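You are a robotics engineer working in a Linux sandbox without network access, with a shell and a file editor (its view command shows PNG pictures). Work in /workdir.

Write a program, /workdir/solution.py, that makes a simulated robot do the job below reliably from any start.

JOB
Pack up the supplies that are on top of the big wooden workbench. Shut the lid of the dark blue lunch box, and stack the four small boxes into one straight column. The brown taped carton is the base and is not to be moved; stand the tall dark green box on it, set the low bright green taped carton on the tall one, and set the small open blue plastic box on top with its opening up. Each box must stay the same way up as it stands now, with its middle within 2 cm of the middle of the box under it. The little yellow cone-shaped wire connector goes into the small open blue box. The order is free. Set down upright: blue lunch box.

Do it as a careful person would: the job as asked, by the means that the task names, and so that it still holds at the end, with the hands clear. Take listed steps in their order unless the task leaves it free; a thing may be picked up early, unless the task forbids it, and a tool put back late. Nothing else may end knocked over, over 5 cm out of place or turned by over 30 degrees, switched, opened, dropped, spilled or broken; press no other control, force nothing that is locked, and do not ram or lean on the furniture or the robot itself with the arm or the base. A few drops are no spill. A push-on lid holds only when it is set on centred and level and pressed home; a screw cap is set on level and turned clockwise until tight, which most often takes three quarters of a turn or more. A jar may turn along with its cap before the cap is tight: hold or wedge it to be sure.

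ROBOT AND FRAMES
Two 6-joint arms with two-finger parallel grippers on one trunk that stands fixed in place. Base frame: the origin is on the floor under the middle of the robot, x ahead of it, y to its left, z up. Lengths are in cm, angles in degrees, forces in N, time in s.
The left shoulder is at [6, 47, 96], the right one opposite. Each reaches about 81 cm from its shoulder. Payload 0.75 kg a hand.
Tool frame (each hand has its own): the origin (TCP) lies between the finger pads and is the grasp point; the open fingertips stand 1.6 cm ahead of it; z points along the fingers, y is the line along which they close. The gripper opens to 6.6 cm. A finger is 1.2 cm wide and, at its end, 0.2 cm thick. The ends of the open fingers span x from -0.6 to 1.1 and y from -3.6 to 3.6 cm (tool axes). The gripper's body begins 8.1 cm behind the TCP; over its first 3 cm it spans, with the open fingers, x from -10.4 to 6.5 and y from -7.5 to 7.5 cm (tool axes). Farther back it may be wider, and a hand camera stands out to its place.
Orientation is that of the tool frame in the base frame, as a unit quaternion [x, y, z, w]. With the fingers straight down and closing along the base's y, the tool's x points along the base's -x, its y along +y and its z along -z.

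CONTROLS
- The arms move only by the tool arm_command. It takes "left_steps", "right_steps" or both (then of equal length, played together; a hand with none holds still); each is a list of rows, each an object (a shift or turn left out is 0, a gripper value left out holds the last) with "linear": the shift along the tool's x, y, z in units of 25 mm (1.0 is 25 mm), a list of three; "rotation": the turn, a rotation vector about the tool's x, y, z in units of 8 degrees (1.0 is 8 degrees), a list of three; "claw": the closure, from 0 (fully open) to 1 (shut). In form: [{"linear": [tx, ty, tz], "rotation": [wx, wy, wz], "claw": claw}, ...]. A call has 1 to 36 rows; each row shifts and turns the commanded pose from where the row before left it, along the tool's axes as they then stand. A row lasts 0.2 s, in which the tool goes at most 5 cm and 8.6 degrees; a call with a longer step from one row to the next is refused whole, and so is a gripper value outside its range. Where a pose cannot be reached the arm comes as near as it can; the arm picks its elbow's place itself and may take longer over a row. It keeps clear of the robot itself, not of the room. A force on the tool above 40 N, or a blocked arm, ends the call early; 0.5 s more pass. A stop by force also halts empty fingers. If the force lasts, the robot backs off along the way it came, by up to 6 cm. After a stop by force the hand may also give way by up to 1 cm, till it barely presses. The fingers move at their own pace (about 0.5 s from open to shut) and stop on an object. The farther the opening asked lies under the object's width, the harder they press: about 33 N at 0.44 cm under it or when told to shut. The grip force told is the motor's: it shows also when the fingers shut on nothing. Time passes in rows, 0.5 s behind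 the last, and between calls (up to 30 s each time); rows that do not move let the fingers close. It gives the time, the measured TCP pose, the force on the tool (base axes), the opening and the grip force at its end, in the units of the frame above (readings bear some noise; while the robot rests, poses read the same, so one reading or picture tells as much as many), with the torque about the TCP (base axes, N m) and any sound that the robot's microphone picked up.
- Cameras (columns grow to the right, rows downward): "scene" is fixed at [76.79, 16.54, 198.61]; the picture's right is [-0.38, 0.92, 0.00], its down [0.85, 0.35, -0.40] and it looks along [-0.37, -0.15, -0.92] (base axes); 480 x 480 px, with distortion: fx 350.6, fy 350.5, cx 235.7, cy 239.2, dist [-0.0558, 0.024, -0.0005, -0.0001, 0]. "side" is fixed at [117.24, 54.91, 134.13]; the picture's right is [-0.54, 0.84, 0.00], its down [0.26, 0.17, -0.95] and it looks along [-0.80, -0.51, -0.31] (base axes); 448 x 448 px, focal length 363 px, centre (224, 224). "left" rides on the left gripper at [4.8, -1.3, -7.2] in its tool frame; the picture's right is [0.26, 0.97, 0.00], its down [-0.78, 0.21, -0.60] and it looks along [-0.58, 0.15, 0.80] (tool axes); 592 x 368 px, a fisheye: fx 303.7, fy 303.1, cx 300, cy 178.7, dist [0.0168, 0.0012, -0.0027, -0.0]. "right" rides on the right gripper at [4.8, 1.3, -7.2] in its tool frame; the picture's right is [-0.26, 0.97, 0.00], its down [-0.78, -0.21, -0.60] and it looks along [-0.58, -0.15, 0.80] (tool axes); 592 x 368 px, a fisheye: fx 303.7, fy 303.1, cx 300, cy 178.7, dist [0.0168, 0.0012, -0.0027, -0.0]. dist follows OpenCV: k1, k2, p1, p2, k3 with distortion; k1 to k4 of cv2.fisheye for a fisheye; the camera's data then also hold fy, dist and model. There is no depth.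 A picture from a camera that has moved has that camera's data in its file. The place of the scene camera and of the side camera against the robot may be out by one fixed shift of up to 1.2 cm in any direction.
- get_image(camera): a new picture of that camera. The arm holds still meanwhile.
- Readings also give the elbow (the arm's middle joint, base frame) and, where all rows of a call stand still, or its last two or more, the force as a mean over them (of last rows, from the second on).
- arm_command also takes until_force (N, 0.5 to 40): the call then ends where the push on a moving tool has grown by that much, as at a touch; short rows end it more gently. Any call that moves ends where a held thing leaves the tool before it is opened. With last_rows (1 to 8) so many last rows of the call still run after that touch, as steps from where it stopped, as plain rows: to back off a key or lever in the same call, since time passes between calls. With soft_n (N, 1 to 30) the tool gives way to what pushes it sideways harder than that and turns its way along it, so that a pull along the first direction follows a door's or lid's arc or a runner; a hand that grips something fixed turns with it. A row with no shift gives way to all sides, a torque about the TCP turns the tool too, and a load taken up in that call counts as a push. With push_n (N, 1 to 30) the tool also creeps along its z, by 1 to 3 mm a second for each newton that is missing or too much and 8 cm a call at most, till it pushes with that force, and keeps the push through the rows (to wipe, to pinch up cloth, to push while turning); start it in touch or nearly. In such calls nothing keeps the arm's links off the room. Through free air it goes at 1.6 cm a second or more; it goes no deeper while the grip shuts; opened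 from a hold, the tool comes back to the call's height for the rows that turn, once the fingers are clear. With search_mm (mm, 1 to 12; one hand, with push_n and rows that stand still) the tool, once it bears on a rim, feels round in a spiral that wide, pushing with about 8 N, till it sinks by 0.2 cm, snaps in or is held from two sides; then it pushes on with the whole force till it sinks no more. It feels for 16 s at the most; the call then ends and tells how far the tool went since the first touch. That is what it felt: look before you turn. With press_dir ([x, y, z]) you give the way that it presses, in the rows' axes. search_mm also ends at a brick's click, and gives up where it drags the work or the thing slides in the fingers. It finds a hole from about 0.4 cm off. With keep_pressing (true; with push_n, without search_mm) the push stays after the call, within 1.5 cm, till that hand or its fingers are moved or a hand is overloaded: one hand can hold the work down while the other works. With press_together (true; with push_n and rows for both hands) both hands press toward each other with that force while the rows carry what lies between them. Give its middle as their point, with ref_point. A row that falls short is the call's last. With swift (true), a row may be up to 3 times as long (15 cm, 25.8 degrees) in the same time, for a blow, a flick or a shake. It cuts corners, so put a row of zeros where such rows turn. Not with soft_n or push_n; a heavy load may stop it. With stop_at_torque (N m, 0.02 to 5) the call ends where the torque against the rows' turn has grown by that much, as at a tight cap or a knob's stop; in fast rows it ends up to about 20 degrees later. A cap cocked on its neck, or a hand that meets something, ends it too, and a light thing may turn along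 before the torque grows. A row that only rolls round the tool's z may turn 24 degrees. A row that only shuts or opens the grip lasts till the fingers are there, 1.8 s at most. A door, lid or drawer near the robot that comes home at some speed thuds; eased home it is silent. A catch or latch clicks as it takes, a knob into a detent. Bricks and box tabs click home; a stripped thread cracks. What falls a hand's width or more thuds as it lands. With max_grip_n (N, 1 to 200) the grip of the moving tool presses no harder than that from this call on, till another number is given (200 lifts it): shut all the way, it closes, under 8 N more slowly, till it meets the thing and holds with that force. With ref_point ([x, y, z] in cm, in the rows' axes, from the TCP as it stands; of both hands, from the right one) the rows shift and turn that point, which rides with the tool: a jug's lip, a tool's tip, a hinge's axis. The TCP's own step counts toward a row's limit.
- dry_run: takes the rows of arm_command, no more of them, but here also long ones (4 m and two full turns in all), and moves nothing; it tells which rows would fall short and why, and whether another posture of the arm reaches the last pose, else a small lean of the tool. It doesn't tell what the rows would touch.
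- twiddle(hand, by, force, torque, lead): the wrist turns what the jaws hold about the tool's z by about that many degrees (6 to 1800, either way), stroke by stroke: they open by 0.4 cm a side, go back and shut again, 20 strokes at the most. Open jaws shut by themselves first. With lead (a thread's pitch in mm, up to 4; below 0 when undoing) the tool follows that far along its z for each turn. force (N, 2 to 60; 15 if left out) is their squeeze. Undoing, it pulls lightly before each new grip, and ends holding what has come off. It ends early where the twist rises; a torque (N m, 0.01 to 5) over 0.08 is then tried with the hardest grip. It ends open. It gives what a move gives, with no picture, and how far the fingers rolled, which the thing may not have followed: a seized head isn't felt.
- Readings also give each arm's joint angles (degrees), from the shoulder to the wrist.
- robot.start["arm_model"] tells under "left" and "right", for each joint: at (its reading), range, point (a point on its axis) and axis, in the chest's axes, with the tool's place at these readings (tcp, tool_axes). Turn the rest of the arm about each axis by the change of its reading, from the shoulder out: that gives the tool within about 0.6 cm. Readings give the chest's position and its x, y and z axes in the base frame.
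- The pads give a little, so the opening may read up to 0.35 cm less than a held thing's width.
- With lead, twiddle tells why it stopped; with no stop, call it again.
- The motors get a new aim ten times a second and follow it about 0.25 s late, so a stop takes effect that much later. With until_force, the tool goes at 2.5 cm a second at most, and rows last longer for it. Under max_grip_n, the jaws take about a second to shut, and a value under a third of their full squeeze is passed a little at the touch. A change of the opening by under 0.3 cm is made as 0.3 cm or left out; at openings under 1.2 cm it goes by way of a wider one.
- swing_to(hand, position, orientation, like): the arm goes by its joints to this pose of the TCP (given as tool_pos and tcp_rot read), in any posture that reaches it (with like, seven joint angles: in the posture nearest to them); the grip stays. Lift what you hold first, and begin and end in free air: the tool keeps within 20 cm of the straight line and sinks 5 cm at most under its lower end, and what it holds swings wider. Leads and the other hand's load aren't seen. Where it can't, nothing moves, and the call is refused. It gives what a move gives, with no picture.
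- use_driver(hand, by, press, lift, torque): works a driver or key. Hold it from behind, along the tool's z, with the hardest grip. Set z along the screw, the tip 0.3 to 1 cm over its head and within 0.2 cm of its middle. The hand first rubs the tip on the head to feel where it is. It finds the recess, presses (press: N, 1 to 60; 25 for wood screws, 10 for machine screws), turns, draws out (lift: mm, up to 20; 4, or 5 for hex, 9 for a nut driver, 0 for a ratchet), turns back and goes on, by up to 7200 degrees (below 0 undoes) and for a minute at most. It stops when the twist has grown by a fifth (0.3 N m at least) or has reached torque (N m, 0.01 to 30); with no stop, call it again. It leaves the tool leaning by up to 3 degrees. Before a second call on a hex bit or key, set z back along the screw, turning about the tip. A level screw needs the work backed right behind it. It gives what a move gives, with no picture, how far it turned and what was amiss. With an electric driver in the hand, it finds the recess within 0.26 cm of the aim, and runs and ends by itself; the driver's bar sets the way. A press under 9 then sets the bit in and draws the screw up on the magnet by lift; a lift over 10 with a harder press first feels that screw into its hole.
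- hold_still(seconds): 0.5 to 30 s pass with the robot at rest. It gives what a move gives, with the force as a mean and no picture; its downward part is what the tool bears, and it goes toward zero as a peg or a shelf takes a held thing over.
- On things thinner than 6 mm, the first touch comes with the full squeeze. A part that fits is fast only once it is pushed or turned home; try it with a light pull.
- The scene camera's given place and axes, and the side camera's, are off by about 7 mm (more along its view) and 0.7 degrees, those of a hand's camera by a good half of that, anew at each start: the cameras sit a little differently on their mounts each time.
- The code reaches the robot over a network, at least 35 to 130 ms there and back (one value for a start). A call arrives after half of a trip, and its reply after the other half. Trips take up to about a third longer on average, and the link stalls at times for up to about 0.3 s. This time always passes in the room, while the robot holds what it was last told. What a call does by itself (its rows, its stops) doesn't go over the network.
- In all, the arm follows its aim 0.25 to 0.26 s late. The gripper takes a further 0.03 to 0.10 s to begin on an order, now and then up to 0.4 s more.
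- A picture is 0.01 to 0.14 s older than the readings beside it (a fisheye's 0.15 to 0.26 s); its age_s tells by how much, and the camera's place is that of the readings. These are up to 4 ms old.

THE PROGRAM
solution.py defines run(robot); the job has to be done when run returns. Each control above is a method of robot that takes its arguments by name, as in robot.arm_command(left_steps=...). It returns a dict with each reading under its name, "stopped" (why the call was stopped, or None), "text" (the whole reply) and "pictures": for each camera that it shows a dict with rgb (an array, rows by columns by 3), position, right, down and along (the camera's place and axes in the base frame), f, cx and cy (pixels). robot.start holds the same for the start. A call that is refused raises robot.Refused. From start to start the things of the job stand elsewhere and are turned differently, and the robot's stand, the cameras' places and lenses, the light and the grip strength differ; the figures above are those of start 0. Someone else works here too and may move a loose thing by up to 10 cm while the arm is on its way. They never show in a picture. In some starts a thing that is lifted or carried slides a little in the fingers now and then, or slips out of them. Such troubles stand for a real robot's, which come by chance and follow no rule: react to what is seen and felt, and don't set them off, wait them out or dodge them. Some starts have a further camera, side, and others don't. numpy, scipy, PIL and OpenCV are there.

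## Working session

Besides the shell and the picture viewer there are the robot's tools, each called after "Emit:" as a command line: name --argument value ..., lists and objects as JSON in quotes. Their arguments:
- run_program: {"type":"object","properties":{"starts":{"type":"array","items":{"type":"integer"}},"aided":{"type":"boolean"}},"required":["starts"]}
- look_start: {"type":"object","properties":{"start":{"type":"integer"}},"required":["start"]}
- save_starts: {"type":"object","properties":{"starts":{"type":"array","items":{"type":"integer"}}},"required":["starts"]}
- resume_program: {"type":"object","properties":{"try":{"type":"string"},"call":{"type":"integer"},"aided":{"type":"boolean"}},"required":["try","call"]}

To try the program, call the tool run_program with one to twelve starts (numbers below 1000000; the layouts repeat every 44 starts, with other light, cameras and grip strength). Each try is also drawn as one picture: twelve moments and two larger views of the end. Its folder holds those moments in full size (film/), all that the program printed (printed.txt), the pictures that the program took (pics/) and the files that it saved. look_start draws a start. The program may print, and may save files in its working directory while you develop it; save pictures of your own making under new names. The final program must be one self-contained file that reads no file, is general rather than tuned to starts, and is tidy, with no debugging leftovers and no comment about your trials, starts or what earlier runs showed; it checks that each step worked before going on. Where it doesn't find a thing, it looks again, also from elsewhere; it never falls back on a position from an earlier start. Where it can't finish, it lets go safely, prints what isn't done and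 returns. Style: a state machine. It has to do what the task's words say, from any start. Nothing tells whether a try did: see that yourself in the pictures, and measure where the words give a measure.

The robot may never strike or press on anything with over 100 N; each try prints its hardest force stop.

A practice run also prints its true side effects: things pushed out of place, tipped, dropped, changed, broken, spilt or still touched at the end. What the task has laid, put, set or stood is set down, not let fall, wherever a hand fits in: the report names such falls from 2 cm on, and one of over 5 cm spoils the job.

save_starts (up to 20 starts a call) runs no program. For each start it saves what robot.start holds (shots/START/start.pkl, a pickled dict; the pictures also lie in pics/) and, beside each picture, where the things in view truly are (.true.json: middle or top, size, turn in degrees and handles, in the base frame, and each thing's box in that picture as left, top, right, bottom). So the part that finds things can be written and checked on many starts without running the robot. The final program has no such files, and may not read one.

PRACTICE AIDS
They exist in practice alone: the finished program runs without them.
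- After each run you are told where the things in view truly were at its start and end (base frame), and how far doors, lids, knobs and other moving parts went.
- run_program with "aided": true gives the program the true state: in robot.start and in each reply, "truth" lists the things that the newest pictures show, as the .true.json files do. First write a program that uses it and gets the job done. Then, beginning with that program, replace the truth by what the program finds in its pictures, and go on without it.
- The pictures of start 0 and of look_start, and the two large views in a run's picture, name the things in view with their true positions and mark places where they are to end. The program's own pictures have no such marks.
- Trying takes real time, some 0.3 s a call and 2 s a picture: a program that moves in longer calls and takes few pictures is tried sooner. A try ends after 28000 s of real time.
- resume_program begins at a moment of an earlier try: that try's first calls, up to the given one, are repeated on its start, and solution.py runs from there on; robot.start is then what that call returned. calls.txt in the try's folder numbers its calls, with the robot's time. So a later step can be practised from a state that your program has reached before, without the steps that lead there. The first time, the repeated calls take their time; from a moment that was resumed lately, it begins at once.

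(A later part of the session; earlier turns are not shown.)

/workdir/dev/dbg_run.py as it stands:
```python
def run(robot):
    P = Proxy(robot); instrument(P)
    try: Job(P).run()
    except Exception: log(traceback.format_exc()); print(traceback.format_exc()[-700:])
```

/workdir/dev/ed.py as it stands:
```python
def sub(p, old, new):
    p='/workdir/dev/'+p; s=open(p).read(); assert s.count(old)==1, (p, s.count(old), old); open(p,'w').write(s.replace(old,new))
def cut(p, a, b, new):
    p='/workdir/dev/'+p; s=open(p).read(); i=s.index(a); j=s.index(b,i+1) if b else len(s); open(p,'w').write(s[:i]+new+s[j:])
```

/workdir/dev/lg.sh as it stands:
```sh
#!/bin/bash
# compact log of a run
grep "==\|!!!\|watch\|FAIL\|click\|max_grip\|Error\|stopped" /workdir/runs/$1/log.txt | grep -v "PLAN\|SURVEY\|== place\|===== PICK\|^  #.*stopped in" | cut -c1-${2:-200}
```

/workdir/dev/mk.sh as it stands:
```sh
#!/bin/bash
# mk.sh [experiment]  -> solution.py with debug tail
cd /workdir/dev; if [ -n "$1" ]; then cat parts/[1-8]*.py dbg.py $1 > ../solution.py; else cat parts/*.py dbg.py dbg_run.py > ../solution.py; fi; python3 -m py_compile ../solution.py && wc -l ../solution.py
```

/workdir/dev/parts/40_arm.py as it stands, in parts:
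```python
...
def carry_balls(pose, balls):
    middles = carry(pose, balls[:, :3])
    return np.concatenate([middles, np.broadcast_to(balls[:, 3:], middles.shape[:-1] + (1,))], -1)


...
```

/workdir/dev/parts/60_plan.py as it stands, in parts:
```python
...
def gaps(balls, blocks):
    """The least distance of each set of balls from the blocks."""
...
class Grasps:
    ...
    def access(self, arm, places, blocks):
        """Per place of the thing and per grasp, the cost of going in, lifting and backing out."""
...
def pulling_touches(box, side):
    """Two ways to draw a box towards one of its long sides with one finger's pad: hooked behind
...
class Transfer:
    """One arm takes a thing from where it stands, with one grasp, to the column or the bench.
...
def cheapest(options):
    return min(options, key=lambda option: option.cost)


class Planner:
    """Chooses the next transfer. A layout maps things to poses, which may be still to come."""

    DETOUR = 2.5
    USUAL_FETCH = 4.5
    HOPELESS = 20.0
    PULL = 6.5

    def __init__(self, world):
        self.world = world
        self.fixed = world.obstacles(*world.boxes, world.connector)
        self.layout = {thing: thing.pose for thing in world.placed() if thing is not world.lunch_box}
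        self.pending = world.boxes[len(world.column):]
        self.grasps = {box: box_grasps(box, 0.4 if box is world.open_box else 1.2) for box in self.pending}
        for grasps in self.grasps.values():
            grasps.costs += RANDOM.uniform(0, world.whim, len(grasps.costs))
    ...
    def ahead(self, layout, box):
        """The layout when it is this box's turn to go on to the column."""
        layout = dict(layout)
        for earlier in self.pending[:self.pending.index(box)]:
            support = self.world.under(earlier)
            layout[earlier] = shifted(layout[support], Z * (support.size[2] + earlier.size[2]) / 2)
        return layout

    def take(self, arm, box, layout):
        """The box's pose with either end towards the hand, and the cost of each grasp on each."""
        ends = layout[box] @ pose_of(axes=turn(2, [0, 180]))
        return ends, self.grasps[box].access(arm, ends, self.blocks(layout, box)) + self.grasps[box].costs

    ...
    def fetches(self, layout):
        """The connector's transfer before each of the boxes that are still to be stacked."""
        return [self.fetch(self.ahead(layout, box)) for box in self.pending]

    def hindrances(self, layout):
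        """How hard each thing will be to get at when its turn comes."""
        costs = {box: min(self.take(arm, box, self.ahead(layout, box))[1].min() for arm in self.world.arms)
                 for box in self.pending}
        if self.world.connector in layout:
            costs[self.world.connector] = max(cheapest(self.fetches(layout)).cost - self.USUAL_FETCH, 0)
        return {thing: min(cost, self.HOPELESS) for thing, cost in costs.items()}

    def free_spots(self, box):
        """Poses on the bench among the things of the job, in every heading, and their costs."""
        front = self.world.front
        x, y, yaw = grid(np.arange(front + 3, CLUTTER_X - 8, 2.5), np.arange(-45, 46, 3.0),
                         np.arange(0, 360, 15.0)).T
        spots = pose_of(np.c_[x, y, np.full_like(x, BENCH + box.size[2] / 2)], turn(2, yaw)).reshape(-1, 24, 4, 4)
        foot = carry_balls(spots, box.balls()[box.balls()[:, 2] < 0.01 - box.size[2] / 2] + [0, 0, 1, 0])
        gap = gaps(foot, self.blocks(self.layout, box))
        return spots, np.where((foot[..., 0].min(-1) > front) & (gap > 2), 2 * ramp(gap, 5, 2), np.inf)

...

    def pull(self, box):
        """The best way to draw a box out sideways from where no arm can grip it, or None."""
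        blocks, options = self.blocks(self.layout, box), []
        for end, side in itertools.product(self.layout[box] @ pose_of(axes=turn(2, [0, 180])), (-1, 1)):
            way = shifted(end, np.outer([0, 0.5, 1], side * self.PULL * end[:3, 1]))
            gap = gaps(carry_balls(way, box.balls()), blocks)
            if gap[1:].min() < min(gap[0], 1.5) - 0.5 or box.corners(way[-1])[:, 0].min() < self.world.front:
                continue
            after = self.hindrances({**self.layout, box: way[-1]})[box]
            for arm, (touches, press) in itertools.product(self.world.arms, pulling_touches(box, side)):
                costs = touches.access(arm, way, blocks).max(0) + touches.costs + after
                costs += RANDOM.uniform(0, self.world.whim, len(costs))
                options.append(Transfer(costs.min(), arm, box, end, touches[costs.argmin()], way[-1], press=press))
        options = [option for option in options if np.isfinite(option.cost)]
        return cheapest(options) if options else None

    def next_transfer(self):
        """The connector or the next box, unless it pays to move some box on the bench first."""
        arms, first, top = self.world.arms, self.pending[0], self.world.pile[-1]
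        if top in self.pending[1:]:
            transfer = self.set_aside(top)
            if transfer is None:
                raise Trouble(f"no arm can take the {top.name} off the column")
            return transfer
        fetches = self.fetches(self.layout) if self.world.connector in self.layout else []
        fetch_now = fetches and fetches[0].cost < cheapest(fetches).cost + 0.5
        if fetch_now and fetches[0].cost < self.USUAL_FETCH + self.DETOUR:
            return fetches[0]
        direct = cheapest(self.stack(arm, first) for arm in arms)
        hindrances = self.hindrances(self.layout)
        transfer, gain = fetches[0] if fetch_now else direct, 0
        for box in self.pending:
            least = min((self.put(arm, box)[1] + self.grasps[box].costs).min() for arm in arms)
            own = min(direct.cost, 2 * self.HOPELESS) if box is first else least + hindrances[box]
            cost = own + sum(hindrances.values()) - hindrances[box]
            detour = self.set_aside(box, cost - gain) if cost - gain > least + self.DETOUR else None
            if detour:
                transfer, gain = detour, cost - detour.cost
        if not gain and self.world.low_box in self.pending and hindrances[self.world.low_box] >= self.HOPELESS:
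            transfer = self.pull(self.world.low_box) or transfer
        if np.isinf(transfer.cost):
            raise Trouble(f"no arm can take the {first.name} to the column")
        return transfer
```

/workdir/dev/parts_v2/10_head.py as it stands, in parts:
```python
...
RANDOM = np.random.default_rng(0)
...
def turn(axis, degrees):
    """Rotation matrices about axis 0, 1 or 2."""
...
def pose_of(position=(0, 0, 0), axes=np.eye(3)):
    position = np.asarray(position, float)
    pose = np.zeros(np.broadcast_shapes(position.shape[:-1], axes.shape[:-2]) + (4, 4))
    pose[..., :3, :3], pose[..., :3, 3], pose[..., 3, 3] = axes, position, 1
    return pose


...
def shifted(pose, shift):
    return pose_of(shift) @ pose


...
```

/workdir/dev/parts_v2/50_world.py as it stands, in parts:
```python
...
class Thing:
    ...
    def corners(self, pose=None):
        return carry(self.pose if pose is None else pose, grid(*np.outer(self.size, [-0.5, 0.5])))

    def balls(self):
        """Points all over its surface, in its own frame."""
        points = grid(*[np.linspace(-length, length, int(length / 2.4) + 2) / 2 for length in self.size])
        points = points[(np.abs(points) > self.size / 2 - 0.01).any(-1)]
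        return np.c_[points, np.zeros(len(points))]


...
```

```bash
cd /workdir/dev; python3 - <<'E'
from ed import *
cut('parts/60_plan.py','    def hindrances(self, layout):','    def free_spots','''    def grip_cost(self, box, layout):
        """How hard a box will be to grip when its turn comes."""
        later = self.ahead(layout, box)
        return min(self.HOPELESS, *[self.take(arm, box, later)[1].min() for arm in self.world.arms])

    def pull(self, layout):
        """The best way to draw the low box, which the base can hem in, out sideways."""
        box = self.world.low_box
        blocks, best = self.blocks(layout, box), Transfer(np.inf, None, box, None, None)
        for end, side in itertools.product(layout[box] @ pose_of(axes=turn(2, [0, 180])), (-1, 1)):
            way = shifted(end, np.outer([0, 0.5, 1], side * self.PULL_LENGTH * end[:3, 1]))
            gap = gaps(carry_balls(way, box.balls()), blocks)
            if gap[1:].min() < min(gap[0], 1.5) - 0.5 or box.corners(way[-1])[:, 0].min() < self.world.front:
                continue
            after = self.grip_cost(box, {**layout, box: way[-1]})
            for arm, (touches, press) in itertools.product(self.world.arms, pulling_touches(box, side)):
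                costs = touches.access(arm, way, blocks).max(0) + touches.costs + 0.1 * after
                costs += RANDOM.uniform(0, self.world.whim, len(costs))
                if costs.min() < best.cost:
                    best = Transfer(costs.min(), arm, box, end, touches[costs.argmin()], way[-1], press=press)
        return best

    def hindrances(self, layout):
        """How hard each thing will be to get at when its turn comes."""
        world, costs = self.world, {box: self.grip_cost(box, layout) for box in self.pending}
        if costs.get(world.low_box, 0) > self.TIGHT:
            costs[world.low_box] = min(costs[world.low_box], self.TIGHT + 0.5 * self.pull(layout).cost)
        if world.connector in layout:
            costs[world.connector] = np.clip(cheapest(self.fetches(layout)).cost - self.USUAL_FETCH, 0, self.HOPELESS)
        return costs

''')
cut('parts/60_plan.py','    def pull(self, box):','    def next_transfer','')
sub('parts/60_plan.py','''    HOPELESS = 20.0
    PULL = 6.5
''','''    TIGHT = 9.0
    HOPELESS = 20.0
    PULL_LENGTH = 6.5
''')
sub('parts/60_plan.py','''        if not gain and self.world.low_box in self.pending and hindrances[self.world.low_box] >= self.HOPELESS:
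            transfer = self.pull(self.world.low_box) or transfer
''','''        if not gain and self.TIGHT < hindrances.get(self.world.low_box, 0) < self.grip_cost(self.world.low_box, self.layout):
            return self.pull(self.layout)
''')
E
python3 c3.py 5,36,41 & python3 c3.py 20,24,28,29,0,3; wait
```

```text
20 L0.1 Wl p70 tip1.7 c5.3 | Bl p60 u1.2 q47>86@[57 24]+0 | Tr p12 u0.0 q69>67 c0.0 | Bl p28 u0.0 q106>58 c1.8 | Ol p16 u1.3 q121>62 c0.3 14s
24 L0.1 Wl p90 tip1.7 c3.6 | Tr p24 u0.0 q80>66 c0.0 | Bl p28 u3.6 q108>68 c7.2 | Ol p32 u0.0 q133>61 c0.8 23s
 5 L0.2 Ol p40 u0.0 q90>99@[57 45]+45 | Wl p70 tip1.7 c4.5 | PULL press2.8 yaw-60 c6.9 Bl p30 u2.0 q54>63@[69 16]+0 | PULL press0.0 yaw-22 c1.8 Bl p55 u3.7 q50>63@[69 23]+0 | Tr p12 u1.1 q63>53 c1.2 | Bl p32 u0.0 q71>59 c1.9 | Ol p24 u1.3 q106>62 c0.1 38s
36 L0.1 Wl p90 tip2.2 c4.8 | PULL press0.0 yaw-30 c2.4 Bl p40 u3.3 q85>95@[60 16]+0 | Tr p12 u0.0 q72>63 c0.3 | Bl p28 u1.2 q95>49 c3.1 | Ol p12 u2.6 q121>60 c0.8 13s
28 L0.1 Wl p90 tip1.7 c3.5 | Bl p60 u-2.4 q41>74@[54 18]+0 | Tr p12 u0.0 q108>67 c0.2 | Bl p28 u0.0 q102>58 c1.7 | Ol p20 u1.3 q129>62 c0.4 14s
29 L0.1 Wl p70 tip1.7 c4.3 | Bl p70 u-3.6 q53>88@[51 30]+0 | Tr p12 u3.4 q61>51 c2.5 | Bl p32 u0.0 q124>61 c1.6 | Ol p36 u1.3 q134>64 c0.9 19s
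 0 L0.1 Wl p70 tip1.7 c4.9 | Tr p12 u0.0 q114>60 c0.0 | Bl p32 u0.0 q57>63@[50  0]+0 | Br p28 u3.6 q71>51 c3.7 | Ol p24 u0.0 q116>92@[47  9]-90 | Or p12 u3.9 q70>57 c1.4 6s
 3 L0.1 Wl p90 tip1.7 c4.0 | Tr p12 u0.0 q81>71 c0.0 | Bl p28 u2.4 q79>44 c4.0 | Ol p12 u3.9 q126>57 c1.4 1s
41 L0.2 Tr p12 u1.1 q53>53@[57  0]+0 | Ol p28 u0.0 q115>116@[57 39]+15 | Wl p40 tip1.7 c5.0 | PULL press0.0 yaw-22 c5.3 Bl p65 u4.0 q44>58@[68 24]+0 | PULL press0.0 yaw0 c1.9 Bl p65 u3.9 q54>47@[71 27]-30 | Ol p28 u0.0 q116>104@[57 45]+45 | Tl p12 u1.1 q53>82 c0.7 | Bl p36 u0.0 q53>56 c1.9 | Ol p24 u0.0 q105>64 c0.1 41s
```

```bash
cd /workdir/dev; ./mk.sh
```

```text
2113 ../solution.py
```

Emit:
run_program --starts '[5,36,41,20]' --aided true

```text
start 5: the program ran to its end; ended at 872 s after 442 calls; force stops 6, the hardest at 40 N; side effects: none; picture: runs/023_start5/film.png
truly, at the start (base frame, cm): lunch box lid middle [47.8, -34.0, 101.0], turned to 105.0 degrees (shut 0.0, open 105.0); screw box middle [58.5, -3.6, 97.5], turned 0.0 degrees; box of cabinet screws middle [57.4, 7.9, 93.0], turned 112.0 degrees; box of brads middle [69.3, 9.7, 92.0], turned 0.0 degrees; wall box middle [66.7, 42.8, 93.5], turned 0.0 degrees; wire connector middle [58.8, 26.2, 91.2], turned 49.0 degrees; lunch box middle [59.0, -34.0, 92.1], turned 90.0 degrees
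truly, at the end (base frame, cm): lunch box lid middle [59.4, -34.0, 96.7], turned to -0.0 degrees (shut 0.0, open 105.0); screw box middle [57.4, 7.5, 103.5], turned 51.0 degrees; box of cabinet screws middle [57.4, 7.9, 93.0], turned 112.0 degrees; box of brads middle [68.2, 14.0, 92.0], turned -31.0 degrees; wall box middle [56.4, 44.6, 93.5], turned -44.0 degrees; wire connector middle [55.1, 45.4, 91.0], turned -67.0 degrees
truly, parts that move: lunch box lid turns from 0 (shut) to 105 (open) degrees: 105 at the start, -0 to 105 on the way, -0 at the end; hanging cleat first screw slides from 0 (shut) to 18 (open) mm: 0 at the start, 0 to 0 on the way, 0 at the end; hanging cleat second screw slides from 0 (shut) to 18 (open) mm: 0 at the start, 0 to 0 on the way, 0 at the end; heat gun switch turns from 0 (shut) to 50 (open) degrees: -0 at the start, -0 to -0 on the way, -0 at the end
PICK: the wire connector does not show in front of the fingers
STACK: the right arm stopped: stopped (right hand): the force on the tool passed its limit at 40 N (the readings are from after the stop); the commanded pose is now the measured one
RECOVER: the right arm stopped: stopped (right hand): the force on the tool passed its limit at 40 N (the readings are from after the stop); the commanded pose is now the measured one
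PLAN: no arm can take the bright green carton to the column
PLAN: no arm can take the bright green carton to the column
PLAN: no arm can take the bright green carton to the column
PLAN: no arm can take the bright green carton to the column
PLAN: no arm can take the bright green carton to the column
PLAN: no arm can take the bright green carton to the column
PLAN: no arm can take the bright green carton to the column
PLAN: no arm can take the bright green carton to the column
PLAN: no arm can take the bright green carton to the column
PLAN: no arm can take the bright green carton to the column
PLAN: no arm can take the bright green carton to the column
PLAN: no arm can take the bright green carton to the column
Not done: the bright green carton is not on the column; the open blue box is not on the column

start 36: the program ran to its end; ended at 625 s after 333 calls; force stops 1, the hardest at 40 N; side effects: none; picture: runs/023_start36/film.png
truly, at the start (base frame, cm): lunch box lid middle [42.8, -39.0, 101.0], turned to 105.0 degrees (shut 0.0, open 105.0); screw box middle [61.5, -10.0, 97.5], turned 0.0 degrees; box of cabinet screws middle [57.5, 0.8, 93.0], turned 165.0 degrees; box of brads middle [60.3, 9.9, 92.0], turned 0.0 degrees; wall box middle [61.4, 37.8, 93.5], turned 0.0 degrees; wire connector middle [56.5, 32.3, 91.2], turned 96.0 degrees; lunch box middle [54.0, -39.0, 92.1], turned 90.0 degrees
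truly, at the end (base frame, cm): lunch box lid middle [54.3, -39.0, 96.7], turned to -0.0 degrees (shut 0.0, open 105.0); screw box middle [57.6, 0.5, 103.5], turned 32.0 degrees; box of cabinet screws middle [57.5, 0.8, 93.0], turned 165.0 degrees; box of brads middle [57.7, 0.7, 113.0], turned -43.0 degrees; wall box middle [57.4, 0.7, 118.5], turned -40.0 degrees; wire connector middle [59.3, -1.1, 116.6], turned 71.0 degrees; lunch box middle [54.1, -39.0, 92.2], turned 90.0 degrees
truly, parts that move: lunch box lid turns from 0 (shut) to 105 (open) degrees: 105 at the start, -0 to 105 on the way, -0 at the end; hanging cleat first screw slides from 0 (shut) to 18 (open) mm: 0 at the start, 0 to 0 on the way, 0 at the end; hanging cleat second screw slides from 0 (shut) to 18 (open) mm: 0 at the start, 0 to 0 on the way, 0 at the end; heat gun switch turns from 0 (shut) to 50 (open) degrees: -0 at the start, -0 to -0 on the way, -0 at the end; voltage pen power button slides from 0 (shut) to 3 (open) mm: -0 at the start, -0 to -0 on the way, -0 at the end
PULL: the bright green carton does not show in front of the fingers
STACK: the tall dark green box does not show where it should be
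The job is done.

start 41: the program ran to its end; ended at 1062 s after 564 calls; force stops 12, the hardest at 40 N; side effects: none; picture: runs/023_start41/film.png
truly, at the start (base frame, cm): lunch box lid middle [47.8, -34.0, 101.0], turned to 105.0 degrees (shut 0.0, open 105.0); screw box middle [69.0, -10.6, 97.5], turned 0.0 degrees; box of cabinet screws middle [56.7, 15.6, 93.0], turned 82.0 degrees; box of brads middle [67.6, 17.8, 92.0], turned 0.0 degrees; wall box middle [57.5, 32.5, 93.5], turned 0.0 degrees; wire connector middle [70.5, 31.0, 91.2], turned -103.0 degrees; lunch box middle [59.0, -34.0, 92.1], turned 90.0 degrees
truly, at the end (base frame, cm): lunch box lid middle [58.9, -34.0, 96.7], turned to -0.0 degrees (shut 0.0, open 105.0); screw box middle [56.7, 15.9, 103.5], turned -85.0 degrees; box of cabinet screws middle [56.8, 15.5, 93.0], turned 82.0 degrees; box of brads middle [56.9, 16.2, 113.0], turned -76.0 degrees; wall box middle [56.9, 16.5, 118.5], turned -60.0 degrees; wire connector middle [56.2, 14.8, 116.0], turned 63.0 degrees; lunch box middle [58.6, -34.0, 92.2], turned 90.0 degrees
truly, parts that move: lunch box lid turns from 0 (shut) to 105 (open) degrees: 105 at the start, -0 to 105 on the way, -0 at the end; hanging cleat second screw slides from 0 (shut) to 18 (open) mm: 0 at the start, 0 to 0 on the way, 0 at the end; heat gun switch turns from 0 (shut) to 50 (open) degrees: -0 at the start, -0 to -0 on the way, -0 at the end; hanging cleat first screw slides from 0 (shut) to 18 (open) mm: 0 at the start, 0 to 0 on the way, 0 at the end
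SET_ASIDE: the tall dark green box slipped out of the fingers
SET_ASIDE: the right arm stopped: stopped (right hand): the force on the tool passed its limit at 40 N (the readings are from after the stop); the commanded pose is now the measured one
STACK: the left arm stopped: stopped (left hand): the force on the tool passed its limit at 40 N (the readings are from after the stop); the commanded pose is now the measured one
The job is done.

start 20: the program ran to its end; ended at 1415 s after 717 calls; force stops 0; side effects: none; picture: runs/023_start20/film.png
truly, at the start (base frame, cm): lunch box lid middle [42.8, -39.0, 101.0], turned to 105.0 degrees (shut 0.0, open 105.0); screw box middle [61.1, -8.6, 97.5], turned 0.0 degrees; box of cabinet screws middle [53.8, 2.9, 93.0], turned -112.0 degrees; box of brads middle [62.3, 14.1, 92.0], turned 0.0 degrees; wall box middle [60.1, 38.3, 93.5], turned 0.0 degrees; wire connector middle [63.6, 28.9, 91.2], turned -85.0 degrees
truly, at the end (base frame, cm): lunch box lid middle [54.3, -39.0, 96.7], turned to -0.0 degrees (shut 0.0, open 105.0); screw box middle [54.0, 3.0, 103.4], turned 68.0 degrees; box of cabinet screws middle [53.8, 2.9, 93.0], turned -112.0 degrees; box of brads middle [54.0, 3.3, 112.9], turned -52.0 degrees; wall box middle [54.1, 3.8, 118.4], turned -50.0 degrees; wire connector middle [54.8, 3.0, 116.5], turned 141.0 degrees; lunch box middle [54.0, -39.0, 92.2], turned 90.0 degrees
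truly, parts that move: lunch box lid turns from 0 (shut) to 105 (open) degrees: 105 at the start, -0 to 105 on the way, -0 at the end; hanging cleat first screw slides from 0 (shut) to 18 (open) mm: 0 at the start, 0 to 0 on the way, 0 at the end; hanging cleat second screw slides from 0 (shut) to 18 (open) mm: 0 at the start, 0 to 0 on the way, 0 at the end; heat gun switch turns from 0 (shut) to 50 (open) degrees: -0 at the start, -0 to -0 on the way, -0 at the end
PICK: the bright green carton does not show in front of the fingers
STACK: the tall dark green box does not settle on its place
STACK: the right hand meets nothing under it
PICK: the tall dark green box does not show in front of the fingers
PICK: the tall dark green box does not show in front of the fingers
The job is done.
```

```bash
cd /workdir/dev; for s in 5 36 41 20; do echo "######## $s"; ./lg.sh 023_start$s 170 | grep -v "max_grip\|watch"; cat ../runs/023_start$s/printed.txt; done
```

```text
######## 5
===== ALIGN cpu 3
===== LID cpu 4
  #26 t61 r 6 [ 61.5  -34.07  99.39] q [15 26 70 -5 59 18] F [ 5  2 10] w 0.0 25.9   ['heard: click']
    == touched at -0.4 above goal (3.5,)
== left open blue box pitch 40 [-0.   0.   0.7] gate 9.0 (array([58.54, 45.  , 93.5 ]), -45) None
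===== SET_ASIDE cpu 17
    == touched at -3.1 above goal (7,)
== left wire connector pitch 70 [-0.02  0.01  0.85] gate 5.0 None None
    sight left wire connector FAIL err [-0.67 -0.1  -0.07 -0.48 -0.97  0.78  2.16  1.29  0.08] rel [-1.87  1.18  6.76] truth [68.3, 25.6, 91.2] yaw 39.0 tilt 0
!!!! the wire connector does not show in front of the fingers
===== RECOVER cpu 27
===== ALIGN cpu 28
== left wire connector pitch 40 [-0.5   0.    0.71] gate 5.0 None None
===== STOW cpu 48
    == spilt False count 58 truth [55.1, 45.4, 91.0] yaw -67.0 tilt 97 truth [56.4, 44.6, 93.5] yaw -44.0 tilt 0
===== PULL cpu 62
== left bright green carton pitch 30 [-1.95  3.8   1.66] gate 4.8 (array([71.79, 16.16, 92.  ]), -2) None
== right tall dark green box pitch 12 [-1.12  0.    3.5 ] gate 6.8 (array([ 59.48,   7.92, 103.5 ]), 58) brown carton
===== STACK cpu 71
  #199 t413 r swing_to [ 59.24   4.86 107.66] q [  39   48   40 -129  -28  152] F [-7 -2 -1] w 5.81 21.7  stopped (right hand): the force on the tool passed its limit at 
!!!! the right arm stopped: stopped (right hand): the force on the tool passed its limit at 40 N (the readings are from after the stop); the commanded pose is now the mea
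  #205 t418 r swing_to [ 58.05   5.65 107.41] q [  40   45   45 -129  -24  140] F [-14  -9  -3] w 5.81 21.5  stopped (right hand): the force on the tool passed its limit 
!!!! the right arm stopped: stopped (right hand): the force on the tool passed its limit at 40 N (the readings are from after the stop); the commanded pose is now the mea
  #210 t422 r swing_to [ 57.2    6.27 107.16] q [  42   44   48 -129  -20  133] F [-9 -5 -2] w 5.81 21.6  stopped (right hand): the force on the tool passed its limit at 
!!!! the right arm stopped: stopped (right hand): the force on the tool passed its limit at 40 N (the readings are from after the stop); the commanded pose is now the mea
===== RECOVER cpu 77
  #219 t435 r swing_to [ 57.19   5.85 108.02] q [  42   44   46 -134  -23  138] F [-20 -15  -4] w 5.81 21.3  stopped (right hand): the force on the tool passed its limit 
!!!! the right arm stopped: stopped (right hand): the force on the tool passed its limit at 40 N (the readings are from after the stop); the commanded pose is now the mea
  #222 t438 r swing_to [ 57.15   5.6  107.09] q [  41   43   48 -133  -23  136] F [-21 -15  -5] w 5.81 21.3  stopped (right hand): the force on the tool passed its limit 
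!!!! the right arm stopped: stopped (right hand): the force on the tool passed its limit at 40 N (the readings are from after the stop); the commanded pose is now the mea
  #225 t442 r swing_to [ 56.54   4.43 107.13] q [  41   40   54 -129  -23  130] F [-9 -6 -3] w 5.81 20.6  stopped (right hand): the force on the tool passed its limit at 
!!!! the right arm stopped: stopped (right hand): the force on the tool passed its limit at 40 N (the readings are from after the stop); the commanded pose is now the mea
===== RECOVER cpu 78
    == touched at -3.4 above goal (7,)
===== ALIGN cpu 79
== right tall dark green box pitch 12 [-1.12  0.    3.5 ] gate 6.8 (array([ 59.48,   7.93, 103.5 ]), 50) brown carton
===== STACK cpu 87
    == touched at 0.2 above goal ()
!!!! no arm can take the bright green carton to the column
===== RECOVER cpu 101
===== ALIGN cpu 102
!!!! no arm can take the bright green carton to the column
===== RECOVER cpu 106
===== ALIGN cpu 106
!!!! no arm can take the bright green carton to the column
===== RECOVER cpu 111
===== ALIGN cpu 111
!!!! no arm can take the bright green carton to the column
===== RECOVER cpu 115
===== ALIGN cpu 116
!!!! no arm can take the bright green carton to the column
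===== RECOVER cpu 119
===== ALIGN cpu 120
!!!! no arm can take the bright green carton to the column
===== RECOVER cpu 125
===== ALIGN cpu 125
!!!! no arm can take the bright green carton to the column
===== RECOVER cpu 129
===== ALIGN cpu 129
!!!! no arm can take the bright green carton to the column
===== RECOVER cpu 133
===== ALIGN cpu 133
!!!! no arm can take the bright green carton to the column
===== RECOVER cpu 138
===== ALIGN cpu 138
!!!! no arm can take the bright green carton to the column
===== RECOVER cpu 142
===== ALIGN cpu 143
!!!! no arm can take the bright green carton to the column
===== RECOVER cpu 146
===== ALIGN cpu 147
!!!! no arm can take the bright green carton to the column
===== FINISH cpu 150
PICK: the wire connector does not show in front of the fingers
STACK: the right arm stopped: stopped (right hand): the force on the tool passed its limit at 40 N (the readings are from after the stop); the commanded pose is now the measured one
RECOVER: the right arm stopped: stopped (right hand): the force on the tool passed its limit at 40 N (the readings are from after the stop); the commanded pose is now the measured one
PLAN: no arm can take the bright green carton to the column
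PLAN: no arm can take the bright green carton to the column
PLAN: no arm can take the bright green carton to the column
PLAN: no arm can take the bright green carton to the column
PLAN: no arm can take the bright green carton to the column
PLAN: no arm can take the bright green carton to the column
PLAN: no arm can take the bright green carton to the column
PLAN: no arm can take the bright green carton to the column
PLAN: no arm can take the bright green carton to the column
PLAN: no arm can take the bright green carton to the column
PLAN: no arm can take the bright green carton to the column
PLAN: no arm can take the bright green carton to the column
Not done: the bright green carton is not on the column; the open blue box is not on the column
######## 36
===== ALIGN cpu 3
===== LID cpu 4
  #27 t60 r 8 [ 57.12 -38.58  99.42] q [12 21 76 -7 67 11] F [10  3 17] w 0.07 0.1   ['heard: click']
    == touched at 0.4 above goal (3.5,)
== left wire connector pitch 90 [ 0.21 -0.21  0.8 ] gate 5.0 None None
===== STOW cpu 6
    == spilt False count 8 truth [64.1, 37.6, 91.6] yaw 111.0 tilt 0 truth [61.4, 37.8, 93.5] yaw 0.0 tilt 0
===== PULL cpu 21
== left bright green carton pitch 40 [-3.33  0.56  1.18] gate 6.5 (array([59.91, 15.48, 92.  ]), -1) None
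    sight left bright green carton FAIL err [-0.41  0.31 -0.21 -1.11 -1.45 -1.69 -0.73  0.15  0.3 ] rel [-8.45  3.57  6.1 ] truth [66.7, 11.8, 92.0] yaw 0.0 tilt 0
!!!! the bright green carton does not show in front of the fingers
===== RECOVER cpu 22
===== ALIGN cpu 23
== left bright green carton pitch 40 [-1.2  0.   0.9] gate 6.3 (array([55.66, 15.  , 92.  ]), -45) None
===== SET_ASIDE cpu 37
    == touched at -3.5 above goal (7,)
== right tall dark green box pitch 16 [-0.   0.   3.5] gate 8.1 (array([ 56.88,  -0.08, 103.5 ]), 30) brown carton
===== STACK cpu 40
!!!! the tall dark green box does not show where it should be
===== RECOVER cpu 43
    == touched at -3.2 above goal (7,)
===== ALIGN cpu 44
== right tall dark green box pitch 16 [-1.12  0.    3.5 ] gate 6.9 (array([ 56.88,  -0.09, 103.5 ]), 29) brown carton
===== STACK cpu 48
    == touched at 0.1 above goal ()
== left bright green carton pitch 28 [-1.2  0.   0.9] gate 7.6 (array([ 56.87,   0.03, 113.  ]), -44) tall dark green box
===== STACK cpu 54
  #249 t491 l swing_to [ 57.17   1.45 113.65] q [41 35 41  2 45 -5] F [ 9 -8  7] w 4.9 17.7  stopped (left hand): the force on the tool passed its limit at 40 N (the read
!!!! the left arm stopped: stopped (left hand): the force on the tool passed its limit at 40 N (the readings are from after the stop); the commanded pose is now the measu
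    == touched at -0.3 above goal ()
== left open blue box pitch 12 [-2.57  0.    2.  ] gate 5.9 (array([ 56.4 ,   0.01, 118.5 ]), -41) bright green carton
===== STACK cpu 60
    == touched at -0.3 above goal ()
===== CHECK cpu 65
    == pile tall dark green box [ 0.07 -0.36  0.  ] truth [57.6, 0.5, 103.5] yaw 32.0 tilt 0
    == pile bright green carton [0.   0.38 0.  ] truth [57.7, 0.7, 113.0] yaw -43.0 tilt 0
    == pile open blue box [-0.24  0.    0.  ] truth [57.4, 0.7, 118.5] yaw -40.0 tilt 0
===== FINISH cpu 70
PULL: the bright green carton does not show in front of the fingers
STACK: the tall dark green box does not show where it should be
The job is done.
######## 41
===== ALIGN cpu 3
===== LID cpu 4
    == touched at -0.5 above goal (3.5,)
  #37 t80 r 5 [ 60.42 -33.14  99.44] q [16 25 72 -7 59 19] F [ 6  1 27] w 0.0 10.4   ['heard: click']
== left open blue box pitch 28 [-0.   0.   0.7] gate 9.2 (array([56.89, 39.  , 93.5 ]), 15) None
===== SET_ASIDE cpu 18
    == touched at -3.6 above goal (7,)
== left wire connector pitch 50 [-0.25  0.25  0.78] gate 5.0 None None
===== STOW cpu 21
    == spilt False count 0 truth [58.1, 37.6, 91.0] yaw 138.0 tilt 97 truth [56.8, 38.5, 93.5] yaw 15.0 tilt 0
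== right tall dark green box pitch 12 [-1.12  0.    3.5 ] gate 6.8 (array([56.8,  0. , 97.5]), 0) None
===== SET_ASIDE cpu 35
!!!! the right arm stopped: stopped in row 3 (right hand): the force on the tool passed its limit at 40 N (the readings are from after the stop); the commanded pose is no
!!!! the tall dark green box slipped out of the fingers
===== RECOVER cpu 35
===== ALIGN cpu 36
== right tall dark green box pitch 12 [-0.   0.   3.5] gate 8.0 (array([56.8,  0. , 97.5]), 0) None
!!!! the right arm stopped: stopped in row 5 (right hand): the force on the tool passed its limit at 40 N (the readings are from after the stop); the commanded pose is no
===== SET_ASIDE cpu 46
  #181 t369 r swing_to [ 61.34  -4.69 101.72] q [ 50  49  48 -76  52  87] F [-17 -21  -5] w 5.87 21.9  stopped (right hand): the force on the tool passed its limit at 40 
!!!! the right arm stopped: stopped (right hand): the force on the tool passed its limit at 40 N (the readings are from after the stop); the commanded pose is now the mea
  #184 t372 r swing_to [ 60.73  -4.28 101.34] q [ 51  49  49 -76  53  87] F [ 2  3 -1] w 5.87 22.0  stopped (right hand): the force on the tool passed its limit at 40 N (
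!!!! the right arm stopped: stopped (right hand): the force on the tool passed its limit at 40 N (the readings are from after the stop); the commanded pose is now the mea
  #186 t374 r swing_to [ 60.61  -4.35 101.03] q [ 51  49  49 -76  53  87] F [-3 -6 -2] w 5.87 22.4  stopped (right hand): the force on the tool passed its limit at 40 N (
!!!! the right arm stopped: stopped (right hand): the force on the tool passed its limit at 40 N (the readings are from after the stop); the commanded pose is now the mea
===== RECOVER cpu 46
!!!! the right arm stopped: stopped in row 4 (right hand): the force on the tool passed its limit at 40 N (the readings are from after the stop); the commanded pose is no
    == touched at -3.6 above goal (7,)
===== ALIGN cpu 47
== right tall dark green box pitch 12 [-1.12  0.    3.5 ] gate 6.8 (array([56.8,  0. , 97.5]), 0) None
===== SET_ASIDE cpu 58
    == touched at -3.5 above goal (7,)
===== PULL cpu 73
== left bright green carton pitch 65 [-4.04  0.42  1.66] gate 5.1 (array([67.88, 24.68, 92.  ]), -1) None
== left tall dark green box pitch 12 [-2.23  0.    3.5 ] gate 5.7 (array([ 56.92,  16.02, 103.5 ]), -83) brown carton
===== STACK cpu 82
  #318 t617 l swing_to [ 54.23  -1.23 102.57] q [ 59  47  54 -82  55  91] F [-8 11 -4] w 5.86 21.9  stopped (left hand): the force on the tool passed its limit at 40 N (t
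!!!! the left arm stopped: stopped (left hand): the force on the tool passed its limit at 40 N (the readings are from after the stop); the commanded pose is now the measu
  #320 t619 l swing_to [ 54.19  -1.16 102.07] q [ 59  47  54 -82  55  90] F [-4  6 -3] w 5.86 21.5  stopped (left hand): the force on the tool passed its limit at 40 N (t
!!!! the left arm stopped: stopped (left hand): the force on the tool passed its limit at 40 N (the readings are from after the stop); the commanded pose is now the measu
  #322 t622 l swing_to [ 54.13  -1.09 101.76] q [ 59  47  54 -81  55  90] F [-1  3 -1] w 5.86 22.1  stopped (left hand): the force on the tool passed its limit at 40 N (t
!!!! the left arm stopped: stopped (left hand): the force on the tool passed its limit at 40 N (the readings are from after the stop); the commanded pose is now the measu
===== RECOVER cpu 82
!!!! the left arm stopped: stopped in row 4 (left hand): the force on the tool passed its limit at 40 N (the readings are from after the stop); the commanded pose is now 
    == touched at -3.3 above goal (7,)
===== ALIGN cpu 83
== left tall dark green box pitch 12 [-2.23  0.    3.5 ] gate 5.7 (array([ 56.92,  16.02, 103.5 ]), -83) brown carton
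===== STACK cpu 89
  #368 t713 l swing_to [ 53.37  -0.61 102.25] q [ 59  45  57 -81  56  90] F [-14  22  -5] w 5.87 21.7  stopped (left hand): the force on the tool passed its limit at 40 N
!!!! the left arm stopped: stopped (left hand): the force on the tool passed its limit at 40 N (the readings are from after the stop); the commanded pose is now the measu
  #371 t716 l swing_to [ 51.52  -0.54 101.88] q [ 61  44  59 -80  59  89] F [-15  25  -5] w 5.87 21.9  stopped (left hand): the force on the tool passed its limit at 40 N
!!!! the left arm stopped: stopped (left hand): the force on the tool passed its limit at 40 N (the readings are from after the stop); the commanded pose is now the measu
    == touched at -0.1 above goal ()
== left open blue box pitch 24 [-0.   0.   0.7] gate 9.0 (array([56.8,  0. , 93.5]), -15) None
===== SET_ASIDE cpu 97
    == touched at -3.3 above goal (7,)
== left bright green carton pitch 28 [-3.6  0.   0.9] gate 4.9 (array([ 57.  ,  16.24, 113.  ]), -76) tall dark green box
===== STACK cpu 104
    == touched at -0.3 above goal ()
== left open blue box pitch 24 [-0.   0.   0.7] gate 9.0 (array([ 57.22,  16.39, 118.5 ]), -60) bright green carton
===== STACK cpu 108
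    == touched at -0.2 above goal ()
===== CHECK cpu 111
    == pile tall dark green box [0.05 0.42 0.  ] truth [56.7, 15.9, 103.5] yaw -85.0 tilt 0
    == pile bright green carton [0.2  0.28 0.  ] truth [56.9, 16.2, 113.0] yaw -76.0 tilt 0
    == pile open blue box [-0.04  0.25  0.  ] truth [56.9, 16.5, 118.5] yaw -60.0 tilt 0
===== FINISH cpu 117
SET_ASIDE: the tall dark green box slipped out of the fingers
SET_ASIDE: the right arm stopped: stopped (right hand): the force on the tool passed its limit at 40 N (the readings are from after the stop); the commanded pose is now the measured one
STACK: the left arm stopped: stopped (left hand): the force on the tool passed its limit at 40 N (the readings are from after the stop); the commanded pose is now the measured one
The job is done.
######## 20
===== ALIGN cpu 3
===== LID cpu 4
    == touched at 0.1 above goal (3.5,)
  #32 t68 r 5 [ 56.74 -39.14  98.99] q [ 9 23 73  0 72  7] F [-7  0  1] w 0.02 0.2   ['heard: click']
== left wire connector pitch 70 [-0.03  0.    0.85] gate 5.0 None None
===== STOW cpu 6
    == spilt False count 16 truth [61.2, 38.3, 91.6] yaw -169.0 tilt 0 truth [60.1, 38.3, 93.5] yaw 0.0 tilt 0
== left bright green carton pitch 60 [-1.2  0.   0.9] gate 5.1 (array([52.79, 18.  , 92.  ]), 0) None
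    sight left bright green carton FAIL err [-0.44  0.22 -0.74 -1.01 -0.19  2.63 -1.15 -0.42  0.1 ] rel [-4.55  0.19  6.38] truth [56.8, 18.3, 92.0] yaw 0.0 tilt 0
!!!! the bright green carton does not show in front of the fingers
===== RECOVER cpu 24
===== ALIGN cpu 25
== right tall dark green box pitch 20 [-0.   0.   3.5] gate 8.2 (array([ 52.59,   1.41, 103.5 ]), 61) brown carton
===== STACK cpu 27
    == touched at -1.4 above goal ()
    == touched at -0.8 above goal ()
    == touched at -1.1 above goal ()
!!!! the tall dark green box does not settle on its place
===== RECOVER cpu 50
    == touched at -3.5 above goal (7,)
===== ALIGN cpu 51
== right tall dark green box pitch 12 [-0.  0.  5.] gate 8.0 (array([ 52.6 ,   1.42, 103.5 ]), 68) brown carton
===== STACK cpu 55
!!!! the right hand meets nothing under it
===== RECOVER cpu 59
    == touched at -3.5 above goal (7,)
===== ALIGN cpu 60
== right tall dark green box pitch 20 [-1.12  0.    3.5 ] gate 7.0 (array([ 52.6 ,   1.43, 103.5 ]), 68) brown carton
===== STACK cpu 63
    == touched at -0.3 above goal ()
    == touched at -1.0 above goal ()
    == touched at 0.4 above goal ()
===== CHECK cpu 87
    == pile tall dark green box [-2.1  -0.33  0.  ] truth [51.7, 2.6, 103.5] yaw 89.0 tilt 0
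== left tall dark green box pitch 12 [-0.   0.   3.5] gate 8.0 (array([ 52.49,   1.93, 103.5 ]), -83) brown carton
    sight left tall dark green box FAIL err [-0.5   0.07 -0.07 -0.23 -0.45  2.42 -0.89 -0.31  0.3 ] rel [-8.94  0.03  5.44] truth [51.7, 2.6, 103.5] yaw 89.0 tilt 0
!!!! the tall dark green box does not show in front of the fingers
===== RECOVER cpu 98
===== ALIGN cpu 99
===== CHECK cpu 99
    == pile tall dark green box [-2.16 -0.32  0.  ] truth [51.7, 2.6, 103.5] yaw 89.0 tilt 0
== left tall dark green box pitch 16 [-0.   0.   3.5] gate 8.1 (array([ 52.55,   1.92, 103.5 ]), -83) brown carton
    sight left tall dark green box FAIL err [-0.19 -0.01 -0.07 -0.58 -0.5   2.03 -1.2  -0.47  0.11] rel [-9.1  -0.    5.82] truth [51.7, 2.6, 103.5] yaw 89.0 tilt 0
!!!! the tall dark green box does not show in front of the fingers
===== RECOVER cpu 108
===== ALIGN cpu 109
===== CHECK cpu 110
    == pile tall dark green box [-2.18 -0.33  0.  ] truth [51.7, 2.6, 103.5] yaw 89.0 tilt 0
== right tall dark green box pitch 12 [-1.12  0.    3.5 ] gate 6.8 (array([ 52.6 ,   1.94, 103.5 ]), 67) brown carton
===== STACK cpu 123
    == touched at -0.0 above goal ()
== left bright green carton pitch 28 [-0.   0.   0.9] gate 8.0 (array([ 52.42,   2.19, 113.  ]), -53) tall dark green box
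===== STACK cpu 133
    == touched at -0.3 above goal ()
== left open blue box pitch 16 [-1.28  0.    2.  ] gate 7.3 (array([ 52.97,   2.03, 118.5 ]), -53) bright green carton
===== STACK cpu 141
    == touched at -0.5 above goal ()
===== CHECK cpu 144
    == pile tall dark green box [ 2.13 -0.7   0.  ] truth [54.0, 3.0, 103.4] yaw 68.0 tilt 0
    == pile bright green carton [-1.82  1.17  0.  ] truth [54.0, 3.3, 112.9] yaw -52.0 tilt 0
    == pile open blue box [-0.08  0.1   0.  ] truth [53.9, 3.5, 118.4] yaw -50.0 tilt 0
== left open blue box pitch 16 [-1.28  0.    2.  ] gate 7.3 (array([50.29, 18.  , 93.5 ]), 0) None
===== SET_ASIDE cpu 162
    == touched at -3.4 above goal (7,)
===== CHECK cpu 163
    == pile tall dark green box [0.21 0.21 0.  ] truth [54.0, 3.0, 103.5] yaw 68.0 tilt 0
    == pile bright green carton [0.05 0.34 0.  ] truth [54.0, 3.3, 112.9] yaw -52.0 tilt 0
== left open blue box pitch 16 [-1.28  0.    2.  ] gate 7.3 (array([ 52.89,   1.93, 118.5 ]), -53) bright green carton
===== STACK cpu 179
    == touched at -0.1 above goal ()
===== CHECK cpu 182
    == pile tall dark green box [0.18 0.2  0.  ] truth [54.0, 3.0, 103.4] yaw 68.0 tilt 0
    == pile bright green carton [0.19 0.29 0.  ] truth [54.0, 3.3, 112.9] yaw -52.0 tilt 0
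    == pile open blue box [0.09 0.37 0.  ] truth [54.1, 3.8, 118.4] yaw -50.0 tilt 0
===== FINISH cpu 192
PICK: the bright green carton does not show in front of the fingers
STACK: the tall dark green box does not settle on its place
STACK: the right hand meets nothing under it
PICK: the tall dark green box does not show in front of the fingers
PICK: the tall dark green box does not show in front of the fingers
The job is done.
```

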